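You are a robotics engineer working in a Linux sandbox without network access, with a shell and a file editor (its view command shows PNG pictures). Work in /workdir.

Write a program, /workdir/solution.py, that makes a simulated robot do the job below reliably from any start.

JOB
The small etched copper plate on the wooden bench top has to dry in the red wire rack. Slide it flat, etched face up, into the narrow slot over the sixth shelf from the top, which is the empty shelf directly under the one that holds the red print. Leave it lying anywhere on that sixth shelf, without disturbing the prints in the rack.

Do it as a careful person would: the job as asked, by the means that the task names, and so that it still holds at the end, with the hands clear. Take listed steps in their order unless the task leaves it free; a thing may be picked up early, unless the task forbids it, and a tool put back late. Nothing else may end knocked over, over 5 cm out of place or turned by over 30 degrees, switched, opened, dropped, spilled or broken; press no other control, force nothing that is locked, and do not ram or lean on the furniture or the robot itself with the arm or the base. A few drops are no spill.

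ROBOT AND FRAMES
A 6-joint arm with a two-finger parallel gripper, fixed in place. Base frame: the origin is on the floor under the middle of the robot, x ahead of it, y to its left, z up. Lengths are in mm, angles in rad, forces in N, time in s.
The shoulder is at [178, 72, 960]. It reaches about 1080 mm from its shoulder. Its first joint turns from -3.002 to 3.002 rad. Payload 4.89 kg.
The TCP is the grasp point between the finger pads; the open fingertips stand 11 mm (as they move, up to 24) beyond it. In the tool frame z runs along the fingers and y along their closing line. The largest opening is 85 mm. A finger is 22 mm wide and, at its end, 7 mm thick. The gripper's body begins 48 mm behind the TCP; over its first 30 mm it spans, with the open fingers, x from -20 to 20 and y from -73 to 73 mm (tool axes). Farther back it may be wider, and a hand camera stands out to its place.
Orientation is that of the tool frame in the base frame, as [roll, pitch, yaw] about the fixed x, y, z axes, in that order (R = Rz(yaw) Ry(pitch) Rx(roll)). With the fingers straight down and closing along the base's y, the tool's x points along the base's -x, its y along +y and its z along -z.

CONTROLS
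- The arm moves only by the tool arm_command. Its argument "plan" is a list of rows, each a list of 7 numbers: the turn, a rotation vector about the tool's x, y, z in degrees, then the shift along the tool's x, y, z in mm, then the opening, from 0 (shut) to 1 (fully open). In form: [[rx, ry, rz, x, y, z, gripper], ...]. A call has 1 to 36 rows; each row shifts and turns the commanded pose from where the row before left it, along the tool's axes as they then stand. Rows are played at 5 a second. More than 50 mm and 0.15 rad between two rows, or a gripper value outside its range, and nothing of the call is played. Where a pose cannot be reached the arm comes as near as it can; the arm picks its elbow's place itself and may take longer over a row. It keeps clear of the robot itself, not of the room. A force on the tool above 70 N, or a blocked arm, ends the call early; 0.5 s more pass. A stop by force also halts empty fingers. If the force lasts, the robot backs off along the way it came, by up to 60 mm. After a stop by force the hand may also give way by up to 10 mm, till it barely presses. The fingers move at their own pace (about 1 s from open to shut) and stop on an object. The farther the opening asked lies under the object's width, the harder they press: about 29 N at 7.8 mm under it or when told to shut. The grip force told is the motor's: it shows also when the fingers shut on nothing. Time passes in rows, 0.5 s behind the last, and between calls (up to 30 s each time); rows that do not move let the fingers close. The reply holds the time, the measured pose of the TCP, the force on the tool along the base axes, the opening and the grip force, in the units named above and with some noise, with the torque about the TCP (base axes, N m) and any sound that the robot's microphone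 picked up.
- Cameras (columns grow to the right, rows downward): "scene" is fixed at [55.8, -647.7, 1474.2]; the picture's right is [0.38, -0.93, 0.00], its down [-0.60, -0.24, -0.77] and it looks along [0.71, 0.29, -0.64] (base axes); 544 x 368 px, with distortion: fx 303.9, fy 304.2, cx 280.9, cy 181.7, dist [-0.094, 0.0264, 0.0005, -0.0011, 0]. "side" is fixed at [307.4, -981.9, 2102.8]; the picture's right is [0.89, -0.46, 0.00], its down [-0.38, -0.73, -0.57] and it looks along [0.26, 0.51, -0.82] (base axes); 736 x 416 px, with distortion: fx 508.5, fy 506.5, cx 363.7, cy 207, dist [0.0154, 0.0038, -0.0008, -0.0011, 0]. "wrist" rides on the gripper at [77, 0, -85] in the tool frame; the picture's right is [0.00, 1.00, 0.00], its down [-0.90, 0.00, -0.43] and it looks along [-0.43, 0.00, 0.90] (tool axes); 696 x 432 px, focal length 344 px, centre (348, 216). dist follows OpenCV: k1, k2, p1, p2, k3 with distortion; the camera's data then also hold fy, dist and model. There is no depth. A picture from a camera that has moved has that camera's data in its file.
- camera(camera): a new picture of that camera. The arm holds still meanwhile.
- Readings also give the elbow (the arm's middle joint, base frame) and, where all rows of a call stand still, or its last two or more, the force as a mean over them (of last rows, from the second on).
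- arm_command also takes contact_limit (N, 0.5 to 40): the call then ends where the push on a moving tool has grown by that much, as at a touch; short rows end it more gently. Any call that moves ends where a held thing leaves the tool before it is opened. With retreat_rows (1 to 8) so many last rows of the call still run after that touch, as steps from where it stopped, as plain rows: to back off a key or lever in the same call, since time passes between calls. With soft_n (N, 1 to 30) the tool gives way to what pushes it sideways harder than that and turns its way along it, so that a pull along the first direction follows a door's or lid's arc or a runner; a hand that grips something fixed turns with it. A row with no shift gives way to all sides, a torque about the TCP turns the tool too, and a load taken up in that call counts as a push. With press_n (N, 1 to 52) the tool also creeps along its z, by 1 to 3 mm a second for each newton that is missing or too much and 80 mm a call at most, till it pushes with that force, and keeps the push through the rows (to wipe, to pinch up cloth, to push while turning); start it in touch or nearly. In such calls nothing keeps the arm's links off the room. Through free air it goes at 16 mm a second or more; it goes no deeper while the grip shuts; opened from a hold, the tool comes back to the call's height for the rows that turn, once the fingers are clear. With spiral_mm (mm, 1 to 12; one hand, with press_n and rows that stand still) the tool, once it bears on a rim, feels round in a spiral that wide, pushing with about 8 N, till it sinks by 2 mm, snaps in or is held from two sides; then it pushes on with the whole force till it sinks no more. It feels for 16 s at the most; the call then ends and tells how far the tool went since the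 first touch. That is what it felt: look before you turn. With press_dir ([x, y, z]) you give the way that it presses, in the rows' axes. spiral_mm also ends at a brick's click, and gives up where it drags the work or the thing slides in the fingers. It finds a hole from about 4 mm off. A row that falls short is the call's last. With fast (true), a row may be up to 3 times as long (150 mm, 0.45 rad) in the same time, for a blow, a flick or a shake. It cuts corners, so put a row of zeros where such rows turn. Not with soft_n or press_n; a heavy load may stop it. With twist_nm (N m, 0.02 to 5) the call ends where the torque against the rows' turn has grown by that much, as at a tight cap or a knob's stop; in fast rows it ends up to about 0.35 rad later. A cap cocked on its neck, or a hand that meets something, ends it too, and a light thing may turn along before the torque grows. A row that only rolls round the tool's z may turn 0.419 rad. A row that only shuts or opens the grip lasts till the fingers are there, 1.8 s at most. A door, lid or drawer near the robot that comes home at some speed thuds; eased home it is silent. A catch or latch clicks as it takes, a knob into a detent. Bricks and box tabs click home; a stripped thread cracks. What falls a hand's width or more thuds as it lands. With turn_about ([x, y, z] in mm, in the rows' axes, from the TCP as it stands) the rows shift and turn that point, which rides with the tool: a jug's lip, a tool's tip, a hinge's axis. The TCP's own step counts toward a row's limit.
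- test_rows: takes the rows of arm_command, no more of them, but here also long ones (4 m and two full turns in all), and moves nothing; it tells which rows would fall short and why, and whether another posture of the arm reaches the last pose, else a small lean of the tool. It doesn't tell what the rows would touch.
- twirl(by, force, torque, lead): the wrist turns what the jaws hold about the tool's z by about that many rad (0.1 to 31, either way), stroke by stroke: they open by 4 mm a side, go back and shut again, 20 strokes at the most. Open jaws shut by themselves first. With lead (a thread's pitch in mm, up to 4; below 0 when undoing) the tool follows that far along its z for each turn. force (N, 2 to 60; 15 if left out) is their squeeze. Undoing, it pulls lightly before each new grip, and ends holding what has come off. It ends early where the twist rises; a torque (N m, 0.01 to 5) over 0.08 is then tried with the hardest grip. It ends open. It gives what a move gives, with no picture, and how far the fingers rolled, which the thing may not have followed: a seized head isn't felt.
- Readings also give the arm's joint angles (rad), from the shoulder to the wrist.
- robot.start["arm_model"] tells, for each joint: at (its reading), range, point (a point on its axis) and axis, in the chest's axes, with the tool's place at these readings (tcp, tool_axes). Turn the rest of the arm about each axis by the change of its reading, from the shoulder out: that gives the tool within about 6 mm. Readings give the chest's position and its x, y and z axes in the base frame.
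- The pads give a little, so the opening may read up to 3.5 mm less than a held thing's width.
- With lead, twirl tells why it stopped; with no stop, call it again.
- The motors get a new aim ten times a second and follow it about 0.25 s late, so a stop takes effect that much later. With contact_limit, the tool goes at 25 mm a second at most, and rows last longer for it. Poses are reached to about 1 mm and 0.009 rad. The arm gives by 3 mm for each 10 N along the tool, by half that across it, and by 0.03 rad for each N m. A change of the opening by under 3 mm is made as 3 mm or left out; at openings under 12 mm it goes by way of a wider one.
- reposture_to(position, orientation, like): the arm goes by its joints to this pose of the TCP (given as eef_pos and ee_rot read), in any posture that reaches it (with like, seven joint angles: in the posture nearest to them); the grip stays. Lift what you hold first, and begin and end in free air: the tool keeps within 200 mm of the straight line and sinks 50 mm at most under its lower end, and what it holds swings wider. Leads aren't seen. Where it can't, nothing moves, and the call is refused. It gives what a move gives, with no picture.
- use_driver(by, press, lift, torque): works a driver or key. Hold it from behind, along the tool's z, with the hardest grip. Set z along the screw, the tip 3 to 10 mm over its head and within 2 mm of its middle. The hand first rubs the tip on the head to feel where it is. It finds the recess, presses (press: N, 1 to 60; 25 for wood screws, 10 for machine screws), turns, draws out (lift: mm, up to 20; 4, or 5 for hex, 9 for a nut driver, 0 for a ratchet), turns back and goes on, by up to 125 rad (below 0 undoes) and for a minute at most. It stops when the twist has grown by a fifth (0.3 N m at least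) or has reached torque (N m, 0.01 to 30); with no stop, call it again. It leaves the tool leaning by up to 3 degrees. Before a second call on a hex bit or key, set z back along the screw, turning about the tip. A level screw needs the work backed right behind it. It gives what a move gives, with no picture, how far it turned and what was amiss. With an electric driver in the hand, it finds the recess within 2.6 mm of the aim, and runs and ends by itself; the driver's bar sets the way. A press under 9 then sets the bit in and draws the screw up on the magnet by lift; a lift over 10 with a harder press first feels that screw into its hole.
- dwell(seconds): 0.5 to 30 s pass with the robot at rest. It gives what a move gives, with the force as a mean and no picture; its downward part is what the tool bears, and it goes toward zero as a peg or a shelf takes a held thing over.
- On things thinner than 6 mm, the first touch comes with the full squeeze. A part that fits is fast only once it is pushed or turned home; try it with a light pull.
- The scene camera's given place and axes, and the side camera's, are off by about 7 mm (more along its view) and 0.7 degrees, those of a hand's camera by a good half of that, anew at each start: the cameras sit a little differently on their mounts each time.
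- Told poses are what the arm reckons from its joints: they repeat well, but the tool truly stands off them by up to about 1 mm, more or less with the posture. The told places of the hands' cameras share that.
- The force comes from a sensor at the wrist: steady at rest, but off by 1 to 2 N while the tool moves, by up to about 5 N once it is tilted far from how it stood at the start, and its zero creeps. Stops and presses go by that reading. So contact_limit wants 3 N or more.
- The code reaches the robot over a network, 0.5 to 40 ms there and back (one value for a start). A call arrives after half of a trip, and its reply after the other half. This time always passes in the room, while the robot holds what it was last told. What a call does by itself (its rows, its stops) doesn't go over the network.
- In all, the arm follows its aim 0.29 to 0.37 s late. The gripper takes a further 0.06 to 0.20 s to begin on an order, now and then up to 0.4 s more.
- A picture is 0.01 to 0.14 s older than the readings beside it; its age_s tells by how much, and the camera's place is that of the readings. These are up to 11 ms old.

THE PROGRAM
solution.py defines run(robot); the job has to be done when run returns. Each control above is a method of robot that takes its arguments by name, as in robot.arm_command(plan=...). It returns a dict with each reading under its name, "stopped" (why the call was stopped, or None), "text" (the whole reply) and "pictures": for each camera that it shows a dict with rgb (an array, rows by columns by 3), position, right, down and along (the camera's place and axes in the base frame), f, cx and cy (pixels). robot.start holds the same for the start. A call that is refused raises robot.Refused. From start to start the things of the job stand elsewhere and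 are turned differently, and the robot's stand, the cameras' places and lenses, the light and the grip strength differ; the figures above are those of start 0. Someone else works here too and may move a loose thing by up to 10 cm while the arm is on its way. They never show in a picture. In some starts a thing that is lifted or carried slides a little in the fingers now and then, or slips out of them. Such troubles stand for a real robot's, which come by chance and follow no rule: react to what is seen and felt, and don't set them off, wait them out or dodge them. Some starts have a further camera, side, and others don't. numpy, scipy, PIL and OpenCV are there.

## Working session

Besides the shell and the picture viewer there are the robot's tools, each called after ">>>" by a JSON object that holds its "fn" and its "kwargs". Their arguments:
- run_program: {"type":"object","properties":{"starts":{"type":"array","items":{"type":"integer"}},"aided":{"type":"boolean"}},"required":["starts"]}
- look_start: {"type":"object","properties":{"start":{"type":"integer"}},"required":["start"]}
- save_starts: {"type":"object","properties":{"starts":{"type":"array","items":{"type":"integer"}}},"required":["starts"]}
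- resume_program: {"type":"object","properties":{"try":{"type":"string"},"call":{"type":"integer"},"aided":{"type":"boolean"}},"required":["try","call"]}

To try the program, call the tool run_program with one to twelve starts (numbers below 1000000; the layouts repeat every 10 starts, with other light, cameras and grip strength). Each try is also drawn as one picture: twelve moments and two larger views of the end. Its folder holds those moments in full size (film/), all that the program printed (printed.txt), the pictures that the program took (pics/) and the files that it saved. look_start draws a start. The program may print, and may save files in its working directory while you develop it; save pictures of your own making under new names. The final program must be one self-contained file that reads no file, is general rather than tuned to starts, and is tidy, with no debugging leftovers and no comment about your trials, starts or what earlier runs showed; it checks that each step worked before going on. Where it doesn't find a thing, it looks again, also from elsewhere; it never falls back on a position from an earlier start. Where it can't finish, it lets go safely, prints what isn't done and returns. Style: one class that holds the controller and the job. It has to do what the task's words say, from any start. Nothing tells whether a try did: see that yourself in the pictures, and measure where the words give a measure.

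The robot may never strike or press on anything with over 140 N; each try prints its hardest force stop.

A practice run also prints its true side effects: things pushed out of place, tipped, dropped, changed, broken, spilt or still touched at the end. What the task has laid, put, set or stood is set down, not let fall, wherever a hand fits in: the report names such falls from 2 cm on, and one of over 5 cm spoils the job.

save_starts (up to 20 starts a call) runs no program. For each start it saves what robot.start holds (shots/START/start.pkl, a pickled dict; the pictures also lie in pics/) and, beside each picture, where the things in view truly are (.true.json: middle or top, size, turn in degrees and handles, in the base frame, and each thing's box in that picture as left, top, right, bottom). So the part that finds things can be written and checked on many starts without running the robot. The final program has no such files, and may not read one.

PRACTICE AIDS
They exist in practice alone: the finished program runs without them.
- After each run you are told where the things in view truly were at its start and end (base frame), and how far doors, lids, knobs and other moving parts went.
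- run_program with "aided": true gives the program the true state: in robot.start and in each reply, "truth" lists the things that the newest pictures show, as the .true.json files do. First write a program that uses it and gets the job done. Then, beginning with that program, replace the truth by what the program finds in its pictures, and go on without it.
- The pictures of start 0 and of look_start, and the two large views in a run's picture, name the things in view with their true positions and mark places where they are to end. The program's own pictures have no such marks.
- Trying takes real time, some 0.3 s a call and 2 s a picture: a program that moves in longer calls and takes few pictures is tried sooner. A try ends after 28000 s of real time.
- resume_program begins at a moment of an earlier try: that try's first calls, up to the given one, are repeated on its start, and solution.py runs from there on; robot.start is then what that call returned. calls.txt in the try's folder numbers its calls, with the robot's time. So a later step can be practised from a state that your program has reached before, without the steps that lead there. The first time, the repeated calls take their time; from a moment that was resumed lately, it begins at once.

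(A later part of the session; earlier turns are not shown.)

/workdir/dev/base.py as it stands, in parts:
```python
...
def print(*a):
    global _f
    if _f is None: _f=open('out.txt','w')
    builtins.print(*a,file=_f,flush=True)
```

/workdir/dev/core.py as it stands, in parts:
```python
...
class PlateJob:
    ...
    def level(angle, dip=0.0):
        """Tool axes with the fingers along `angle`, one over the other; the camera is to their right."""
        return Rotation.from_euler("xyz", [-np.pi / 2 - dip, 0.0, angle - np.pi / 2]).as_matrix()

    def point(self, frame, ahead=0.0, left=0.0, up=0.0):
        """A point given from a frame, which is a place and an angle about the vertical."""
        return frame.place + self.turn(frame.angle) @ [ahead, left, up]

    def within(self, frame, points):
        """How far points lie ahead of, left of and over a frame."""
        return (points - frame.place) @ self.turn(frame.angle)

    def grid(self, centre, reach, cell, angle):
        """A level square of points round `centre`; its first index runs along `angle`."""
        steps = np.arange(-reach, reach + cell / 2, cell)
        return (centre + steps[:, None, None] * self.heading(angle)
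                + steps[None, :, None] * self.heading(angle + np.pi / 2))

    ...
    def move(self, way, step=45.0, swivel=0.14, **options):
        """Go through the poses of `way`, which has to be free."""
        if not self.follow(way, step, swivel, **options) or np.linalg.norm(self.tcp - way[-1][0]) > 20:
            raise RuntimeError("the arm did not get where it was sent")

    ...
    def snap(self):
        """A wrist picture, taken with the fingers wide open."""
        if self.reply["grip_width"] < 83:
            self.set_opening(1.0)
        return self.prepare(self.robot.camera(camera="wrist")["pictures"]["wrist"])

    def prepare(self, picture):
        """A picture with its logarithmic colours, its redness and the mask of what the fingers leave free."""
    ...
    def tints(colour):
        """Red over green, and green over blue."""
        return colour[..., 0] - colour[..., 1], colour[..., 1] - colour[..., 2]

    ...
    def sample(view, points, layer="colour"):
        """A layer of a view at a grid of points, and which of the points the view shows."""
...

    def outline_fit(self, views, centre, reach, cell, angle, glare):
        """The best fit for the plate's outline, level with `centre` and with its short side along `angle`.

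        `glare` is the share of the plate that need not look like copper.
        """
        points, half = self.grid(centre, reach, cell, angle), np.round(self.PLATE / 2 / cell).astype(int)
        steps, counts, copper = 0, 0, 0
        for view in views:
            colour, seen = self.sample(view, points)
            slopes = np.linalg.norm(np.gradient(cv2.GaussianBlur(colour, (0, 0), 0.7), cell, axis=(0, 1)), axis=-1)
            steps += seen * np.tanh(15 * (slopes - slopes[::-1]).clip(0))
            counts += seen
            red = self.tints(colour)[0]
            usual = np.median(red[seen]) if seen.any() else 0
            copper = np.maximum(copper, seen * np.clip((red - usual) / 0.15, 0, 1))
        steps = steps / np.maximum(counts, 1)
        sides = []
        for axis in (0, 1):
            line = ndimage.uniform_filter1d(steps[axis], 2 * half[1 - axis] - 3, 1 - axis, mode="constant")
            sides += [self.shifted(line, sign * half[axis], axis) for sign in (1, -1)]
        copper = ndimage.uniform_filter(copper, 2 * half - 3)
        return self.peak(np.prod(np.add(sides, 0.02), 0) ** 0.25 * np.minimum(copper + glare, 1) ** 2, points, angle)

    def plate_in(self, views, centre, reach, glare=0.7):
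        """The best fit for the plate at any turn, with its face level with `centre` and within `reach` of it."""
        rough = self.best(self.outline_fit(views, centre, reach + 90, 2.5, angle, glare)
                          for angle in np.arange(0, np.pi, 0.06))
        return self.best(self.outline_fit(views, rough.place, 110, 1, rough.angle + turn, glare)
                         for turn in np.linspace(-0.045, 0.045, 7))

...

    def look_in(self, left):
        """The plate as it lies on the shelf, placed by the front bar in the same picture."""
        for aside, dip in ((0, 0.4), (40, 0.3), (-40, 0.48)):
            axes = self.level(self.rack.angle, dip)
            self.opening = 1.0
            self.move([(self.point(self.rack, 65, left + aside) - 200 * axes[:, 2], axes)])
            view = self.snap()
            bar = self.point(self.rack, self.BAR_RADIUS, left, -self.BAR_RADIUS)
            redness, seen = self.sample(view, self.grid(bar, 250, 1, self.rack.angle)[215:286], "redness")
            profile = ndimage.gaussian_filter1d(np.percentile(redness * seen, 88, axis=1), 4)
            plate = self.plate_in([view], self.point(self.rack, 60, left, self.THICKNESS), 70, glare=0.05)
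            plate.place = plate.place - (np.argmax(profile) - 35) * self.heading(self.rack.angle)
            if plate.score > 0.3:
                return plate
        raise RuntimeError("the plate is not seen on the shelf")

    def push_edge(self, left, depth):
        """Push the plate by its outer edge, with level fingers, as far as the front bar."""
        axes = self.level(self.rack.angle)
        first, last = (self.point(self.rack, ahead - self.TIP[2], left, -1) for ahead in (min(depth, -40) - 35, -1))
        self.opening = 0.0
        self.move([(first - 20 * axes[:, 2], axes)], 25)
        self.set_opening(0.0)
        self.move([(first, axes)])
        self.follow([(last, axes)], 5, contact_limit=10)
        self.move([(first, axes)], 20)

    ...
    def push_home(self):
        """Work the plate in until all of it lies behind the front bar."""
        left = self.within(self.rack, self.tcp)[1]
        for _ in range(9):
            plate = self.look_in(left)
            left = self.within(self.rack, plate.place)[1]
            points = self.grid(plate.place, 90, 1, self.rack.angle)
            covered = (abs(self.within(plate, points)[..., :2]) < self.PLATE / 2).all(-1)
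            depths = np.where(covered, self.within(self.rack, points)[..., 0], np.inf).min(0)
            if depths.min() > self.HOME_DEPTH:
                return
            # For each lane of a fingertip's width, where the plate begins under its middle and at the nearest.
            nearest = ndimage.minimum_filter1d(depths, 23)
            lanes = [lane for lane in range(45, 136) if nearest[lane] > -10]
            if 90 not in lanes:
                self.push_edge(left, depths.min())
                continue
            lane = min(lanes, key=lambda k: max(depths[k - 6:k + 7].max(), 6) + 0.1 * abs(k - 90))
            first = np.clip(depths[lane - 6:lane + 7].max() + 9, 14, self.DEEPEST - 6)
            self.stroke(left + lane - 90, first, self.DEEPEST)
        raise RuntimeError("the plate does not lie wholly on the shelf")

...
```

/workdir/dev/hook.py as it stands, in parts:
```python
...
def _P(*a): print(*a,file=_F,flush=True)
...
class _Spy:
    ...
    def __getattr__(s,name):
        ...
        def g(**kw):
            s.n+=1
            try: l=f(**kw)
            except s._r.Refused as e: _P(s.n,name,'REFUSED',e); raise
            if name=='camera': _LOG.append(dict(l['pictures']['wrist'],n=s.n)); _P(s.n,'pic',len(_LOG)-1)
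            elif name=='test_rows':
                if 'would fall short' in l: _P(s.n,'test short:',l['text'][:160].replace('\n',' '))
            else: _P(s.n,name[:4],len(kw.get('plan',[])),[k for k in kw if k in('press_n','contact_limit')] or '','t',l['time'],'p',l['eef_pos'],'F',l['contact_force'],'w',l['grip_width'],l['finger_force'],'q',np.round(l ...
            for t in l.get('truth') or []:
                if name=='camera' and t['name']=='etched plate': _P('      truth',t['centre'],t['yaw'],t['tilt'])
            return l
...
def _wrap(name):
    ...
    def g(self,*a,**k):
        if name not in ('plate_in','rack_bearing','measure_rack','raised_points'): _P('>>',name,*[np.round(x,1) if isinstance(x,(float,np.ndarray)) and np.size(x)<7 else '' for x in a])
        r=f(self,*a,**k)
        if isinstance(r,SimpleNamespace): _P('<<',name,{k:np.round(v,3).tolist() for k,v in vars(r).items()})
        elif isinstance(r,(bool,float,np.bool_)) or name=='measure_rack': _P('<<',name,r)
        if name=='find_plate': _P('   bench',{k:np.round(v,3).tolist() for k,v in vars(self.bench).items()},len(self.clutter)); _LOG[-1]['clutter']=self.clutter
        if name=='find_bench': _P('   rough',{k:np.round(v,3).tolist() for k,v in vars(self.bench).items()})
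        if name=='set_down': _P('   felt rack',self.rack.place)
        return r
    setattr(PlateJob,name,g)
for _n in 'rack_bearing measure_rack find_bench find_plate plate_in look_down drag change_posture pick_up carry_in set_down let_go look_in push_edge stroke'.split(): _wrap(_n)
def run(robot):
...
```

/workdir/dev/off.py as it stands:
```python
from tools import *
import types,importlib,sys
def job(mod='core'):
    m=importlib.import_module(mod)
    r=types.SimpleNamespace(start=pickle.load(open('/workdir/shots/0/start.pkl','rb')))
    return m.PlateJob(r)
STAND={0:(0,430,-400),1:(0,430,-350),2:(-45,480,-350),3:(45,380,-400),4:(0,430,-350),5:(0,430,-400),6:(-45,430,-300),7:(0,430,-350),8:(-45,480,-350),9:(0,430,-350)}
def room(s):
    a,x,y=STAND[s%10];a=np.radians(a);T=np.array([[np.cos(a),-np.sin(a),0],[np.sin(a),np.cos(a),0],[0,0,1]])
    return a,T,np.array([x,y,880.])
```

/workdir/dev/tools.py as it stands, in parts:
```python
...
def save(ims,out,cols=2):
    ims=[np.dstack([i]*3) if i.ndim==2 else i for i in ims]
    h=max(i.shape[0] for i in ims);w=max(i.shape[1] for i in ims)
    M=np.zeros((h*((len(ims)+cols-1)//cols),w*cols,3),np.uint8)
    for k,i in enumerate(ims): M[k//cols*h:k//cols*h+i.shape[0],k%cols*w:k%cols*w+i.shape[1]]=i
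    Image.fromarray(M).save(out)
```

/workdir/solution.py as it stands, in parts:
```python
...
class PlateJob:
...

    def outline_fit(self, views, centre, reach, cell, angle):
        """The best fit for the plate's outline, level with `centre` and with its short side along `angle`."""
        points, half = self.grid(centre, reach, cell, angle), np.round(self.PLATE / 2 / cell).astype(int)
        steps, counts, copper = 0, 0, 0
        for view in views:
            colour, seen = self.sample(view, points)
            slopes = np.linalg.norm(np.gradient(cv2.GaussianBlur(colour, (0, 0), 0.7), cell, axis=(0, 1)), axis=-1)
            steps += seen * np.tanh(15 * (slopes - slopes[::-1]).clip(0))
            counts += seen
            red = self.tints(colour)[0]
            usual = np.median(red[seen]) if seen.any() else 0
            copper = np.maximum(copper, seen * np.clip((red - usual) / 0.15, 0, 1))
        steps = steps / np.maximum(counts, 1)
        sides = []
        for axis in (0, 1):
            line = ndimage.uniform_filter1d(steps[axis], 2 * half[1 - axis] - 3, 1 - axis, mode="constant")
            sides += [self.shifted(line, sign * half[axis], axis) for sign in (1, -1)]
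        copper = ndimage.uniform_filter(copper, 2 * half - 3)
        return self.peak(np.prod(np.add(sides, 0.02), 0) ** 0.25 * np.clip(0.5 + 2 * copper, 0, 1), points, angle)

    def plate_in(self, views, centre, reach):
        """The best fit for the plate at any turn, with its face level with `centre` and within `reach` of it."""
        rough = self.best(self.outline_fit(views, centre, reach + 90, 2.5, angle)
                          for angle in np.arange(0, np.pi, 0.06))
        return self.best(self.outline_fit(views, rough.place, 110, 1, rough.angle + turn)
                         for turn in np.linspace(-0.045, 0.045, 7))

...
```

```bash
cd /workdir; python3 - <<'EOF'
s=open('dev/core.py').read()
s=s.replace('''    def outline_fit(self, views, centre, reach, cell, angle, glare):
        """The best fit for the plate's outline, level with `centre` and with its short side along `angle`.

        `glare` is the share of the plate that need not look like copper.
        """''','''    def outline_fit(self, views, centre, reach, cell, angle):
        """The best fit for the plate's outline, level with `centre` and with its short side along `angle`."""''')
s=s.replace("** 0.25 * np.minimum(copper + glare, 1) ** 2, points, angle)","** 0.25 * np.clip(0.5 + 2 * copper, 0, 1), points, angle)")
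s=s.replace("def plate_in(self, views, centre, reach, glare=0.7):","def plate_in(self, views, centre, reach):")
s=s.replace("reach + 90, 2.5, angle, glare)","reach + 90, 2.5, angle)")
s=s.replace("110, 1, rough.angle + turn, glare)","110, 1, rough.angle + turn)")
a=s.index("    def look_in(self, left):"); b=s.index("    def push_edge(")
s=s[:a]+'''    def plate_on_shelf(self, view, left):
        """Depth and leftward place of each square mm of the copper patch that lies on the shelf."""
        bar = self.point(self.rack, self.BAR_RADIUS, left, -self.BAR_RADIUS)
        redness, seen = self.sample(view, self.grid(bar, 250, 1, self.rack.angle)[215:286], "redness")
        bar_seen_at = np.argmax(ndimage.gaussian_filter1d(np.percentile(redness * seen, 88, axis=1), 4)) - 35
        points = self.grid(self.point(self.rack, 60, left, self.THICKNESS), 170, 1, self.rack.angle)
        colour, seen = self.sample(view, points)
        red = self.tints(colour)[0]
        copper = seen & (red > np.median(red[seen]) + 0.15) & (self.sample(view, points, "redness")[0] < 0.35)
        patches = ndimage.label(ndimage.binary_opening(ndimage.binary_fill_holes(copper), np.ones((9, 9))))[0]
        largest = patches == np.argmax(np.bincount(patches.ravel(), patches.ravel() > 0))
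        patch = largest | ndimage.binary_dilation(largest, iterations=4, mask=copper)
        return self.within(self.rack, points[patch])[:, :2] - [bar_seen_at, 0]

    def look_in(self, left):
        """Look into the slot till the whole plate shows; give the patch that it covers."""
        for aside, dip in ((0, 0.4), (40, 0.3), (-40, 0.48)):
            axes = self.level(self.rack.angle, dip)
            self.opening = 1.0
            self.move([(self.point(self.rack, 65, left + aside) - 200 * axes[:, 2], axes)])
            patch = self.plate_on_shelf(self.snap(), left)
            if 0.8 < len(patch) / self.PLATE.prod() < 1.45:
                return patch
        raise RuntimeError("the plate is not seen on the shelf")

'''+s[b:]
a=s.index("            plate = self.look_in(left)\n"); b=s.index("            if depths.min() > self.HOME_DEPTH:")
s=s[:a]+'''            deep, across = self.look_in(left).T
            left = across.mean()
            depths = np.array([deep[abs(across - left - lane) < 1].min(initial=np.inf) for lane in range(-90, 91)])
'''+s[b:]
open('dev/core.py','w').write(s)
EOF
cd dev; cat > t_in.py <<'EOF'
from off import *
from types import SimpleNamespace as NS
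np.set_printoptions(precision=1,suppress=True,linewidth=170)
j=job(); L=pickle.load(open('../runs/014_start50/log.pkl','rb'))
j.rack=NS(place=np.array([665.7,20.9,979.2]),angle=-0.011,width=534)
ims=[]
for k,left in ((15,41),(16,40),(17,146),(19,117),(20,205)):
    v=j.prepare(L[k]); p=j.plate_on_shelf(v,left)
    print(k,len(p)/13000,p.mean(0),p.min(0),p.max(0))
    pts=j.grid(j.point(j.rack,60,left,3),170,1,j.rack.angle); c,seen=j.sample(v,pts,'rgb'); c=c.copy()
    ij=np.round(p-[60,left]+170).astype(int).clip(0,340); d=c.copy(); d[ij[:,0],ij[:,1],2]=255
    ims+=[c[::-1,::-1],d[::-1,::-1]]
save(ims,'pics/in1.png',4)
EOF
python3 t_in.py
```

```text
15 1.174153846153846 [20.6 42.8] [-64. -44.] [106. 128.]
16 1.3743846153846153 [56.6 49.4] [-16. -42.] [148. 127.]
17 0.6091538461538462 [74.  68.8] [ 4. 30.] [149. 124.]
19 0.8727692307692307 [68.3 56.1] [-10.   4.] [150. 124.]
20 0.06169230769230769 [190.7 223.5] [155. 216.] [225. 231.]
```

View /workdir/dev/pics/in1.png

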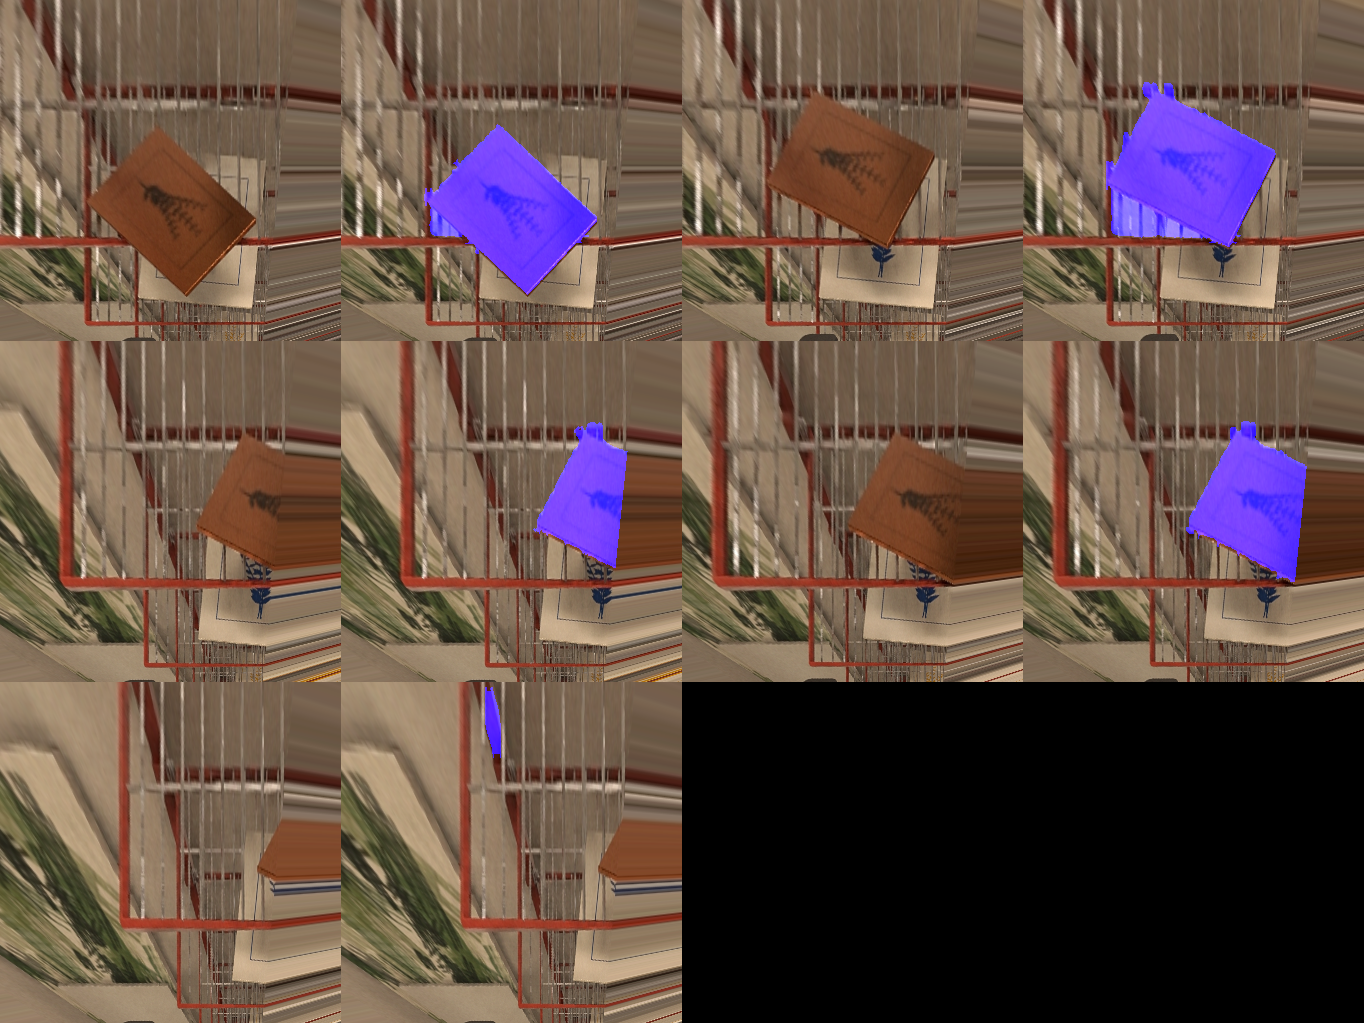

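```bash
cd /workdir; python3 - <<'EOF'
s=open('dev/core.py').read()
s=s.replace("ndimage.label(ndimage.binary_opening(ndimage.binary_fill_holes(copper), np.ones((9, 9))))[0]","ndimage.label(ndimage.binary_opening(copper, np.ones((11, 11))))[0]")
s=s.replace("patch = largest | ndimage.binary_dilation(largest, iterations=4, mask=copper)","patch = ndimage.binary_fill_holes(ndimage.binary_dilation(largest, iterations=5, mask=copper))")
s=s.replace("((0, 0.4), (40, 0.3), (-40, 0.48))","((-35, 0.4), (-70, 0.3), (0, 0.48))")
s=s.replace("0.8 < len(patch) / self.PLATE.prod() < 1.45","0.9 < len(patch) / self.PLATE.prod() < 1.4")
open('dev/core.py','w').write(s)
h=open('dev/hook.py').read()
h=h.replace("        if name=='set_down':","        if name=='plate_on_shelf': _P('   patch',len(r)/13000,r.mean(0),r.min(0),r.max(0)); _LOG[-1]['shelf']=(dict(vars(self.rack)),a[1])\n        if name=='set_down':")
h=h.replace("look_in push_edge","plate_on_shelf push_edge").replace("'measure_rack','raised_points'): _P('>>'","'measure_rack','raised_points','plate_on_shelf'): _P('>>'")
h=h.replace("(l['stopped'] or '')[:110]","(l['stopped'] or '').replace('stopped in row','STOP').replace(': the force on the tool changed by as much as was asked','@').split('@')[0][:150]")
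open('dev/hook.py','w').write(h)
EOF
cat dev/core.py dev/hook.py > solution.py; cd dev; python3 t_in.py; nproc
```

```text
15 1.134153846153846 [21.1 40.4] [-64. -44.] [105. 128.]
16 1.1957692307692307 [63.1 43.3] [-16. -42.] [148. 127.]
17 0.6029230769230769 [73.2 68.9] [ 4. 30.] [146. 125.]
19 0.865 [67.5 56. ] [-11.   4.] [145. 124.]
20 0.04776923076923077 [ 55.8 105.4] [35. 96.] [ 77. 118.]
2
```

>>> {"fn": "run_program", "kwargs": {"starts": [51,52,53,54,55,56,57,58,59,60], "aided": true}}

```text
start 51: the program ran to its end; ended at 222 s after 168 calls; force stops 0; side effects: none; picture: runs/015_start51/film.png
truly, at the start (base frame, mm): etched plate middle [609.0, -605.0, 881.0], turned 96.0 degrees; drying rack sixth leaf top top [870.0, 70.0, 979.0], turned -90.0 degrees
truly, at the end (base frame, mm): etched plate middle [751.0, 115.0, 980.0], turned 176.0 degrees; drying rack sixth leaf top top [870.0, 70.0, 979.0], turned -90.0 degrees; mounted print middle [830.0, -6.0, 1065.0], turned -83.0 degrees; mounted print middle [830.0, 72.0, 1150.0], turned -87.0 degrees; mounted print middle [830.0, 121.0, 895.0], turned -96.0 degrees; drying rack fifth leaf middle [878.0, 70.0, 1060.0], turned to -0.0 degrees (shut 0.0, open 40.0); drying rack sixth leaf middle [878.0, 70.0, 975.0], turned to -0.0 degrees (shut 0.0, open 40.0); drying rack fourth leaf middle [878.0, 70.0, 1145.0], turned to -0.0 degrees (shut 0.0, open 40.0); drying rack seventh leaf middle [878.0, 70.0, 890.0], turned to -0.0 degrees (shut 0.0, open 40.0); drying rack third leaf middle [878.0, 70.0, 1230.0], turned to -0.0 degrees (shut 0.0, open 40.0); mounted print middle [830.0, 4.0, 1320.0], turned -88.0 degrees; drying rack eighth leaf middle [878.0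, 70.0, 805.0], turned to -0.0 degrees (shut 0.0, open 40.0); drying rack second leaf middle [878.0, 70.0, 1315.0], turned to -0.0 degrees (shut 0.0, open 40.0)
truly, parts that move: drying rack fourth leaf turns from 0 (shut) to 40 (open) degrees: -0 at the start, -0 to -0 on the way, -0 at the end; drying rack third leaf turns from 0 (shut) to 40 (open) degrees: -0 at the start, -0 to -0 on the way, -0 at the end; drying rack fifth leaf turns from 0 (shut) to 40 (open) degrees: -0 at the start, -0 to -0 on the way, -0 at the end; drying rack sixth leaf turns from 0 (shut) to 40 (open) degrees: -0 at the start, -0 to -0 on the way, -0 at the end; drying rack second leaf turns from 0 (shut) to 40 (open) degrees: -0 at the start, -0 to -0 on the way, -0 at the end; drying rack first leaf turns from 0 (shut) to 40 (open) degrees: -0 at the start, -0 to -0 on the way, -0 at the end; left hot plate heat dial turns from 210 (shut) to 0 (open) degrees: 210 at the start, 210 to 210 on the way, 210 at the end; right hot plate heat dial turns from 210 (shut) to 0 (open) degrees: 210 at the start, 210 to 210 on the way, 210 at the end
The plate lies on the sixth shelf.

start 52: the program ran to its end; ended at 177 s after 137 calls; force stops 0; side effects: none; picture: runs/015_start52/film.png
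truly, at the start (base frame, mm): etched plate middle [172.0, -854.0, 881.0], turned -46.0 degrees; ink dauber middle [35.0, -1011.0, 934.0], turned -135.0 degrees; black ink pot middle [-50.0, -1096.0, 900.0], turned -135.0 degrees
truly, at the end (base frame, mm): etched plate middle [665.0, -497.0, 980.0], turned 39.0 degrees; drying rack sixth leaf top top [700.0, -601.0, 979.0], turned -135.0 degrees; mounted print middle [617.0, -627.0, 1065.0], turned -128.0 degrees; mounted print middle [673.0, -572.0, 1150.0], turned -132.0 degrees; mounted print middle [708.0, -537.0, 895.0], turned -141.0 degrees; drying rack fifth leaf middle [706.0, -607.0, 1060.0], turned to -0.0 degrees (shut 0.0, open 40.0); drying rack sixth leaf middle [706.0, -607.0, 975.0], turned to -0.0 degrees (shut 0.0, open 40.0); drying rack fourth leaf middle [706.0, -607.0, 1145.0], turned to -0.0 degrees (shut 0.0, open 40.0); drying rack seventh leaf middle [706.0, -607.0, 890.0], turned to -0.0 degrees (shut 0.0, open 40.0); drying rack third leaf middle [706.0, -607.0, 1230.0], turned to -0.0 degrees (shut 0.0, open 40.0); mounted print middle [624.0, -620.0, 1320.0], turned -133.0 degrees; drying rack eighth leaf middle [706.0, -607.0, 805.0], turned to -0.0 degrees (shut 0.0, open 40.0); drying rack second leaf middle [706.0, -607.0, 1315.0], turned to -0.0 degrees (shut 0.0, open 40.0)
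truly, parts that move: left hot plate heat dial turns from 210 (shut) to 0 (open) degrees: 210 at the start, 210 to 210 on the way, 210 at the end; right hot plate heat dial turns from 210 (shut) to 0 (open) degrees: 210 at the start, 210 to 210 on the way, 210 at the end; print bench proofs drawer slides from 0 (shut) to 466 (open) mm: 0 at the start, 0 to 0 on the way, 0 at the end; print bench mount card drawer slides from 0 (shut) to 466 (open) mm: 0 at the start, 0 to 0 on the way, 0 at the end; drying rack third leaf turns from 0 (shut) to 40 (open) degrees: -0 at the start, -0 to -0 on the way, -0 at the end; drying rack fourth leaf turns from 0 (shut) to 40 (open) degrees: -0 at the start, -0 to -0 on the way, -0 at the end; drying rack second leaf turns from 0 (shut) to 40 (open) degrees: -0 at the start, -0 to -0 on the way, -0 at the end; drying rack fifth leaf turns from 0 (shut) to 40 (open) degrees: -0 at the start, -0 to -0 on the way, -0 at the end
The plate lies on the sixth shelf.

start 53: the program ran to its end; ended at 225 s after 164 calls; force stops 0; side effects: none; picture: runs/015_start53/film.png
truly, at the start (base frame, mm): etched plate middle [789.0, -148.0, 881.0], turned -173.0 degrees; mounted print middle [585.0, 519.0, 1320.0], turned -43.0 degrees; mounted print middle [536.0, 567.0, 1150.0], turned -42.0 degrees; mounted print middle [592.0, 512.0, 1065.0], turned -38.0 degrees; drying rack third leaf middle [571.0, 600.0, 1230.0], turned to -0.0 degrees (shut 0.0, open 40.0); drying rack second leaf middle [571.0, 600.0, 1315.0], turned to -0.0 degrees (shut 0.0, open 40.0); drying rack fourth leaf middle [571.0, 600.0, 1145.0], turned to -0.0 degrees (shut 0.0, open 40.0); drying rack first leaf middle [571.0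, 600.0, 1400.0], turned to -0.0 degrees (shut 0.0, open 40.0)
truly, at the end (base frame, mm): etched plate middle [439.0, 512.0, 980.0], turned -116.0 degrees; mounted print middle [501.0, 602.0, 895.0], turned -51.0 degrees; mounted print middle [592.0, 512.0, 1065.0], turned -38.0 degrees; drying rack sixth leaf middle [571.0, 600.0, 975.0], turned to -0.0 degrees (shut 0.0, open 40.0); mounted print middle [536.0, 567.0, 1150.0], turned -42.0 degrees; drying rack fifth leaf middle [571.0, 600.0, 1060.0], turned to -0.0 degrees (shut 0.0, open 40.0); drying rack seventh leaf middle [571.0, 600.0, 890.0], turned to -0.0 degrees (shut 0.0, open 40.0); drying rack fourth leaf middle [571.0, 600.0, 1145.0], turned to -0.0 degrees (shut 0.0, open 40.0); drying rack eighth leaf middle [571.0, 600.0, 805.0], turned to -0.0 degrees (shut 0.0, open 40.0); drying rack third leaf middle [571.0, 600.0, 1230.0], turned to -0.0 degrees (shut 0.0, open 40.0); drying rack ninth leaf middle [571.0, 600.0, 720.0], turned to -0.0 degrees (shut 0.0, open 40.0); mounted print middle [513.0, 590.0, 640.0], turned -51.0 degrees; mounted print middle [585.0, 519.0, 1320.0], turned -43.0 degrees
truly, parts that move: drying rack third leaf turns from 0 (shut) to 40 (open) degrees: -0 at the start, -0 to -0 on the way, -0 at the end; drying rack second leaf turns from 0 (shut) to 40 (open) degrees: -0 at the start, -0 to -0 on the way, -0 at the end; drying rack fourth leaf turns from 0 (shut) to 40 (open) degrees: -0 at the start, -0 to -0 on the way, -0 at the end; drying rack first leaf turns from 0 (shut) to 40 (open) degrees: -0 at the start, -0 to -0 on the way, -0 at the end; drying rack fifth leaf turns from 0 (shut) to 40 (open) degrees: -0 at the start, -0 to -0 on the way, -0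 at the end; drying rack sixth leaf turns from 0 (shut) to 40 (open) degrees: -0 at the start, -0 to -0 on the way, -0 at the end; left hot plate heat dial turns from 210 (shut) to 0 (open) degrees: 210 at the start, 210 to 210 on the way, 210 at the end; right hot plate heat dial turns from 210 (shut) to 0 (open) degrees: 210 at the start, 210 to 210 on the way, 210 at the end
Not done: the plate does not lie wholly on the shelf.

start 54: the program ran to its end; ended at 226 s after 166 calls; force stops 0; side effects: none; picture: runs/015_start54/film.png
truly, at the start (base frame, mm): etched plate middle [524.0, -688.0, 881.0], turned -173.0 degrees; drying rack sixth leaf top top [870.0, 70.0, 979.0], turned -90.0 degrees
truly, at the end (base frame, mm): etched plate middle [732.0, 107.0, 980.0], turned -100.0 degrees; drying rack sixth leaf top top [870.0, 70.0, 979.0], turned -90.0 degrees; mounted print middle [830.0, 121.0, 895.0], turned -96.0 degrees; mounted print middle [830.0, -6.0, 1065.0], turned -83.0 degrees; drying rack sixth leaf middle [878.0, 70.0, 975.0], turned to -0.0 degrees (shut 0.0, open 40.0); mounted print middle [830.0, 72.0, 1150.0], turned -87.0 degrees; drying rack fifth leaf middle [878.0, 70.0, 1060.0], turned to -0.0 degrees (shut 0.0, open 40.0); drying rack seventh leaf middle [878.0, 70.0, 890.0], turned to -0.0 degrees (shut 0.0, open 40.0); drying rack fourth leaf middle [878.0, 70.0, 1145.0], turned to -0.0 degrees (shut 0.0, open 40.0); drying rack eighth leaf middle [878.0, 70.0, 805.0], turned to -0.0 degrees (shut 0.0, open 40.0); drying rack third leaf middle [878.0, 70.0, 1230.0], turned to -0.0 degrees (shut 0.0, open 40.0); drying rack ninth leaf middle [878.0, 70.0, 720.0], turned to -0.0 degrees (shut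 0.0, open 40.0); mounted print middle [830.0, 104.0, 640.0], turned -96.0 degrees; mounted print middle [830.0, 4.0, 1320.0], turned -88.0 degrees
truly, parts that move: drying rack fourth leaf turns from 0 (shut) to 40 (open) degrees: -0 at the start, -0 to -0 on the way, -0 at the end; drying rack third leaf turns from 0 (shut) to 40 (open) degrees: -0 at the start, -0 to -0 on the way, -0 at the end; drying rack fifth leaf turns from 0 (shut) to 40 (open) degrees: -0 at the start, -0 to -0 on the way, -0 at the end; drying rack sixth leaf turns from 0 (shut) to 40 (open) degrees: -0 at the start, -0 to -0 on the way, -0 at the end; drying rack second leaf turns from 0 (shut) to 40 (open) degrees: -0 at the start, -0 to -0 on the way, -0 at the end; drying rack first leaf turns from 0 (shut) to 40 (open) degrees: -0 at the start, -0 to -0 on the way, -0 at the end; left hot plate heat dial turns from 210 (shut) to 0 (open) degrees: 210 at the start, 210 to 210 on the way, 210 at the end; right hot plate heat dial turns from 210 (shut) to 0 (open) degrees: 210 at the start, 210 to 210 on the way, 210 at the end
Not done: the plate does not lie wholly on the shelf.

start 55: the program ran to its end; ended at 241 s after 178 calls; force stops 0; side effects: none; picture: runs/015_start55/film.png
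truly, at the start (base frame, mm): etched plate middle [566.0, -555.0, 881.0], turned -118.0 degrees
truly, at the end (base frame, mm): etched plate middle [774.0, 59.0, 980.0], turned -48.0 degrees; drying rack sixth leaf top top [870.0, 20.0, 979.0], turned -90.0 degrees; mounted print middle [830.0, -56.0, 1065.0], turned -83.0 degrees; mounted print middle [830.0, 22.0, 1150.0], turned -87.0 degrees; mounted print middle [830.0, 71.0, 895.0], turned -96.0 degrees; drying rack fifth leaf middle [878.0, 20.0, 1060.0], turned to -0.0 degrees (shut 0.0, open 40.0); drying rack sixth leaf middle [878.0, 20.0, 975.0], turned to -0.0 degrees (shut 0.0, open 40.0); drying rack fourth leaf middle [878.0, 20.0, 1145.0], turned to -0.0 degrees (shut 0.0, open 40.0); drying rack seventh leaf middle [878.0, 20.0, 890.0], turned to -0.0 degrees (shut 0.0, open 40.0); drying rack third leaf middle [878.0, 20.0, 1230.0], turned to -0.0 degrees (shut 0.0, open 40.0); mounted print middle [830.0, -46.0, 1320.0], turned -88.0 degrees; drying rack eighth leaf middle [878.0, 20.0, 805.0], turned to -0.0 degrees (shut 0.0, open 40.0); drying rack second leaf middle [878.0, 20.0, 1315.0], turned to -0.0 degrees (shut 0.0, open 40.0)
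truly, parts that move: drying rack fourth leaf turns from 0 (shut) to 40 (open) degrees: -0 at the start, -0 to -0 on the way, -0 at the end; drying rack third leaf turns from 0 (shut) to 40 (open) degrees: -0 at the start, -0 to -0 on the way, -0 at the end; drying rack fifth leaf turns from 0 (shut) to 40 (open) degrees: -0 at the start, -0 to -0 on the way, -0 at the end; drying rack sixth leaf turns from 0 (shut) to 40 (open) degrees: -0 at the start, -0 to -0 on the way, -0 at the end; drying rack second leaf turns from 0 (shut) to 40 (open) degrees: -0 at the start, -0 to -0 on the way, -0 at the end; drying rack first leaf turns from 0 (shut) to 40 (open) degrees: -0 at the start, -0 to -0 on the way, -0 at the end; left hot plate heat dial turns from 210 (shut) to 0 (open) degrees: 210 at the start, 210 to 210 on the way, 210 at the end; right hot plate heat dial turns from 210 (shut) to 0 (open) degrees: 210 at the start, 210 to 210 on the way, 210 at the end
The plate lies on the sixth shelf.

start 56: the program ran to its end; ended at 225 s after 168 calls; force stops 0; side effects: none; picture: runs/015_start56/film.png
truly, at the start (base frame, mm): etched plate middle [49.0, -747.0, 881.0], turned -103.0 degrees; ink dauber middle [25.0, -950.0, 934.0], turned -135.0 degrees; black ink pot middle [-59.0, -1035.0, 900.0], turned -135.0 degrees; brayer middle [-181.0, -1107.0, 893.0], turned -135.0 degrees
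truly, at the end (base frame, mm): etched plate middle [642.0, -420.0, 980.0], turned -45.0 degrees; drying rack sixth leaf top top [700.0, -530.0, 979.0], turned -135.0 degrees; mounted print middle [618.0, -556.0, 1065.0], turned -128.0 degrees; mounted print middle [673.0, -501.0, 1150.0], turned -132.0 degrees; mounted print middle [708.0, -466.0, 895.0], turned -141.0 degrees; drying rack fifth leaf middle [706.0, -536.0, 1060.0], turned to -0.0 degrees (shut 0.0, open 40.0); drying rack sixth leaf middle [706.0, -536.0, 975.0], turned to -0.0 degrees (shut 0.0, open 40.0); drying rack fourth leaf middle [706.0, -536.0, 1145.0], turned to -0.0 degrees (shut 0.0, open 40.0); drying rack seventh leaf middle [706.0, -536.0, 890.0], turned to -0.0 degrees (shut 0.0, open 40.0); drying rack third leaf middle [706.0, -536.0, 1230.0], turned to -0.0 degrees (shut 0.0, open 40.0); mounted print middle [625.0, -549.0, 1320.0], turned -133.0 degrees; drying rack eighth leaf middle [706.0, -536.0, 805.0], turned to -0.0 degrees (shut 0.0, open 40.0); drying rack second leaf middle [706.0, -536.0, 1315.0], turned to -0.0 degrees (shut 0.0, open 40.0)
truly, parts that move: drying rack fourth leaf turns from 0 (shut) to 40 (open) degrees: -0 at the start, -0 to -0 on the way, -0 at the end; drying rack fifth leaf turns from 0 (shut) to 40 (open) degrees: -0 at the start, -0 to -0 on the way, -0 at the end; drying rack third leaf turns from 0 (shut) to 40 (open) degrees: -0 at the start, -0 to -0 on the way, -0 at the end; drying rack second leaf turns from 0 (shut) to 40 (open) degrees: -0 at the start, -0 to -0 on the way, -0 at the end; drying rack first leaf turns from 0 (shut) to 40 (open) degrees: -0 at the start, -0 to -0 on the way, -0 at the end; left hot plate heat dial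 turns from 210 (shut) to 0 (open) degrees: 210 at the start, 210 to 210 on the way, 210 at the end; right hot plate heat dial turns from 210 (shut) to 0 (open) degrees: 210 at the start, 210 to 210 on the way, 210 at the end; print bench proofs drawer slides from 0 (shut) to 466 (open) mm: 0 at the start, 0 to 0 on the way, 0 at the end
The plate lies on the sixth shelf.

start 57: the program ran to its end; ended at 281 s after 214 calls; force stops 0; side effects: none; picture: runs/015_start57/film.png
truly, at the start (base frame, mm): etched plate middle [708.0, -597.0, 881.0], turned 179.0 degrees; drying rack sixth leaf top top [870.0, 70.0, 979.0], turned -90.0 degrees
truly, at the end (base frame, mm): etched plate middle [769.0, 118.0, 980.0], turned -94.0 degrees; drying rack sixth leaf top top [870.0, 70.0, 979.0], turned -90.0 degrees; mounted print middle [830.0, -7.0, 1065.0], turned -83.0 degrees; mounted print middle [830.0, 121.0, 895.0], turned -96.0 degrees; mounted print middle [830.0, 72.0, 1150.0], turned -87.0 degrees; drying rack sixth leaf middle [878.0, 70.0, 975.0], turned to -0.0 degrees (shut 0.0, open 40.0); drying rack fifth leaf middle [878.0, 70.0, 1060.0], turned to -0.0 degrees (shut 0.0, open 40.0); drying rack seventh leaf middle [878.0, 70.0, 890.0], turned to -0.0 degrees (shut 0.0, open 40.0); drying rack fourth leaf middle [878.0, 70.0, 1145.0], turned to -0.0 degrees (shut 0.0, open 40.0); drying rack eighth leaf middle [878.0, 70.0, 805.0], turned to -0.0 degrees (shut 0.0, open 40.0); drying rack third leaf middle [878.0, 70.0, 1230.0], turned to -0.0 degrees (shut 0.0, open 40.0); mounted print middle [830.0, 3.0, 1320.0], turned -88.0 degrees; drying rack ninth leaf middle [878.0, 70.0, 720.0], turned to -0.0 degrees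 (shut 0.0, open 40.0); drying rack second leaf middle [878.0, 70.0, 1315.0], turned to -0.0 degrees (shut 0.0, open 40.0)
truly, parts that move: drying rack fourth leaf turns from 0 (shut) to 40 (open) degrees: -0 at the start, -0 to -0 on the way, -0 at the end; drying rack third leaf turns from 0 (shut) to 40 (open) degrees: -0 at the start, -0 to -0 on the way, -0 at the end; drying rack fifth leaf turns from 0 (shut) to 40 (open) degrees: -0 at the start, -0 to -0 on the way, -0 at the end; drying rack sixth leaf turns from 0 (shut) to 40 (open) degrees: -0 at the start, -0 to -0 on the way, -0 at the end; drying rack second leaf turns from 0 (shut) to 40 (open) degrees: -0 at the start, -0 to -0 on the way, -0 at the end; drying rack first leaf turns from 0 (shut) to 40 (open) degrees: -0 at the start, -0 to -0 on the way, -0 at the end; left hot plate heat dial turns from 210 (shut) to 0 (open) degrees: 210 at the start, 210 to 210 on the way, 210 at the end; right hot plate heat dial turns from 210 (shut) to 0 (open) degrees: 210 at the start, 210 to 210 on the way, 210 at the end
Not done: the plate does not lie wholly on the shelf.

start 58: the program ran to its end; ended at 221 s after 168 calls; force stops 0; side effects: none; picture: runs/015_start58/film.png
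truly, at the start (base frame, mm): etched plate middle [10.0, -847.0, 881.0], turned -133.0 degrees; drying rack sixth leaf top top [700.0, -601.0, 979.0], turned -135.0 degrees
truly, at the end (base frame, mm): etched plate middle [623.0, -462.0, 980.0], turned -53.0 degrees; drying rack sixth leaf top top [700.0, -601.0, 979.0], turned -135.0 degrees; mounted print middle [708.0, -537.0, 895.0], turned -141.0 degrees; mounted print middle [617.0, -627.0, 1065.0], turned -128.0 degrees; drying rack sixth leaf middle [706.0, -607.0, 975.0], turned to -0.0 degrees (shut 0.0, open 40.0); mounted print middle [673.0, -572.0, 1150.0], turned -132.0 degrees; drying rack fifth leaf middle [706.0, -607.0, 1060.0], turned to -0.0 degrees (shut 0.0, open 40.0); drying rack seventh leaf middle [706.0, -607.0, 890.0], turned to -0.0 degrees (shut 0.0, open 40.0); drying rack fourth leaf middle [706.0, -607.0, 1145.0], turned to -0.0 degrees (shut 0.0, open 40.0); drying rack eighth leaf middle [706.0, -607.0, 805.0], turned to -0.0 degrees (shut 0.0, open 40.0); drying rack third leaf middle [706.0, -607.0, 1230.0], turned to -0.0 degrees (shut 0.0, open 40.0); drying rack ninth leaf middle [706.0, -607.0, 720.0], turned to -0.0 degrees (shut 0.0, open 40.0); mounted print middle [696.0, -549.0, 640.0], turned -141.0 degrees; mounted print middle [624.0, -620.0, 1320.0], turned -133.0 degrees
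truly, parts that move: left hot plate heat dial turns from 210 (shut) to 0 (open) degrees: 210 at the start, 210 to 210 on the way, 210 at the end; right hot plate heat dial turns from 210 (shut) to 0 (open) degrees: 210 at the start, 210 to 210 on the way, 210 at the end; print bench proofs drawer slides from 0 (shut) to 466 (open) mm: 0 at the start, 0 to 0 on the way, 0 at the end; brayer roller turns from 0 (shut) to 360 (open) degrees: -0.5 at the start, -0.5 to -0.5 on the way, -0.5 at the end; print bench mount card drawer slides from 0 (shut) to 466 (open) mm: 0 at the start, 0 to 0 on the way, 0 at the end; drying rack third leaf turns from 0 (shut) to 40 (open) degrees: -0 at the start, -0 to -0 on the way, -0 at the end; drying rack fourth leaf turns from 0 (shut) to 40 (open) degrees: -0 at the start, -0 to -0 on the way, -0 at the end; drying rack second leaf turns from 0 (shut) to 40 (open) degrees: -0 at the start, -0 to -0 on the way, -0 at the end
Not done: the plate does not lie wholly on the shelf.

start 59: the program ran to its end; ended at 213 s after 165 calls; force stops 0; side effects: none; picture: runs/015_start59/film.png
truly, at the start (base frame, mm): etched plate middle [622.0, -414.0, 881.0], turned -168.0 degrees; drying rack sixth leaf top top [870.0, 70.0, 979.0], turned -90.0 degrees; mounted print middle [830.0, 72.0, 1150.0], turned -87.0 degrees
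truly, at the end (base frame, mm): etched plate middle [731.0, 113.0, 980.0], turned -90.0 degrees; drying rack sixth leaf top top [870.0, 70.0, 979.0], turned -90.0 degrees; mounted print middle [830.0, 121.0, 895.0], turned -96.0 degrees; mounted print middle [830.0, -7.0, 1065.0], turned -83.0 degrees; drying rack sixth leaf middle [878.0, 70.0, 975.0], turned to -0.0 degrees (shut 0.0, open 40.0); mounted print middle [830.0, 72.0, 1150.0], turned -87.0 degrees; drying rack fifth leaf middle [878.0, 70.0, 1060.0], turned to -0.0 degrees (shut 0.0, open 40.0); drying rack seventh leaf middle [878.0, 70.0, 890.0], turned to -0.0 degrees (shut 0.0, open 40.0); drying rack fourth leaf middle [878.0, 70.0, 1145.0], turned to -0.0 degrees (shut 0.0, open 40.0); drying rack eighth leaf middle [878.0, 70.0, 805.0], turned to -0.0 degrees (shut 0.0, open 40.0); drying rack third leaf middle [878.0, 70.0, 1230.0], turned to -0.0 degrees (shut 0.0, open 40.0); drying rack ninth leaf middle [878.0, 70.0, 720.0], turned to -0.0 degrees (shut 0.0, open 40.0); mounted print middle [830.0, 104.0, 640.0], turned -96.0 degrees; mounted print middle [830.0, 3.0, 1320.0], turned -88.0 degrees
truly, parts that move: drying rack fourth leaf turns from 0 (shut) to 40 (open) degrees: -0 at the start, -0 to -0 on the way, -0 at the end; drying rack third leaf turns from 0 (shut) to 40 (open) degrees: -0 at the start, -0 to -0 on the way, -0 at the end; drying rack fifth leaf turns from 0 (shut) to 40 (open) degrees: -0 at the start, -0 to -0 on the way, -0 at the end; drying rack sixth leaf turns from 0 (shut) to 40 (open) degrees: -0 at the start, -0 to -0 on the way, -0 at the end; drying rack second leaf turns from 0 (shut) to 40 (open) degrees: -0 at the start, -0 to -0 on the way, -0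 at the end; drying rack first leaf turns from 0 (shut) to 40 (open) degrees: -0 at the start, -0 to -0 on the way, -0 at the end; left hot plate heat dial turns from 210 (shut) to 0 (open) degrees: 210 at the start, 210 to 210 on the way, 210 at the end; right hot plate heat dial turns from 210 (shut) to 0 (open) degrees: 210 at the start, 210 to 210 on the way, 210 at the end
Not done: the plate does not lie wholly on the shelf.

start 60: the program ran to its end; ended at 151 s after 117 calls; force stops 0; side effects: none; picture: runs/015_start60/film.png
truly, at the start (base frame, mm): etched plate middle [517.0, -641.0, 881.0], turned 64.0 degrees; mounted print middle [830.0, -46.0, 1320.0], turned -88.0 degrees; mounted print middle [830.0, 22.0, 1150.0], turned -87.0 degrees; mounted print middle [830.0, -56.0, 1065.0], turned -83.0 degrees; drying rack third leaf middle [878.0, 20.0, 1230.0], turned to -0.0 degrees (shut 0.0, open 40.0); drying rack second leaf middle [878.0, 20.0, 1315.0], turned to -0.0 degrees (shut 0.0, open 40.0); drying rack fourth leaf middle [878.0, 20.0, 1145.0], turned to -0.0 degrees (shut 0.0, open 40.0); drying rack first leaf middle [878.0, 20.0, 1400.0], turned to -0.0 degrees (shut 0.0, open 40.0); drying rack fifth leaf middle [878.0, 20.0, 1060.0], turned to -0.0 degrees (shut 0.0, open 40.0)
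truly, at the end (base frame, mm): etched plate middle [772.0, 68.0, 980.0], turned 140.0 degrees; drying rack sixth leaf top top [870.0, 20.0, 979.0], turned -90.0 degrees; mounted print middle [830.0, -56.0, 1065.0], turned -83.0 degrees; mounted print middle [830.0, 22.0, 1150.0], turned -87.0 degrees; mounted print middle [830.0, 71.0, 895.0], turned -96.0 degrees; drying rack fifth leaf middle [878.0, 20.0, 1060.0], turned to -0.0 degrees (shut 0.0, open 40.0); drying rack sixth leaf middle [878.0, 20.0, 975.0], turned to -0.0 degrees (shut 0.0, open 40.0); drying rack fourth leaf middle [878.0, 20.0, 1145.0], turned to -0.0 degrees (shut 0.0, open 40.0); drying rack seventh leaf middle [878.0, 20.0, 890.0], turned to -0.0 degrees (shut 0.0, open 40.0); drying rack third leaf middle [878.0, 20.0, 1230.0], turned to -0.0 degrees (shut 0.0, open 40.0); mounted print middle [830.0, -46.0, 1320.0], turned -88.0 degrees; drying rack eighth leaf middle [878.0, 20.0, 805.0], turned to -0.0 degrees (shut 0.0, open 40.0); drying rack second leaf middle [878.0, 20.0, 1315.0], turned to -0.0 degrees (shut 0.0, open 40.0)
truly, parts that move: drying rack third leaf turns from 0 (shut) to 40 (open) degrees: -0 at the start, -0 to -0 on the way, -0 at the end; drying rack second leaf turns from 0 (shut) to 40 (open) degrees: -0 at the start, -0 to -0 on the way, -0 at the end; drying rack fourth leaf turns from 0 (shut) to 40 (open) degrees: -0 at the start, -0 to -0 on the way, -0 at the end; drying rack first leaf turns from 0 (shut) to 40 (open) degrees: -0 at the start, -0 to -0 on the way, -0 at the end; drying rack fifth leaf turns from 0 (shut) to 40 (open) degrees: -0 at the start, -0 to -0 on the way, -0 at the end; drying rack sixth leaf turns from 0 (shut) to 40 (open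) degrees: -0 at the start, -0 to -0 on the way, -0 at the end; left hot plate heat dial turns from 210 (shut) to 0 (open) degrees: 210 at the start, 210 to 210 on the way, 210 at the end; right hot plate heat dial turns from 210 (shut) to 0 (open) degrees: 210 at the start, 210 to 210 on the way, 210 at the end
The plate lies on the sixth shelf.
```

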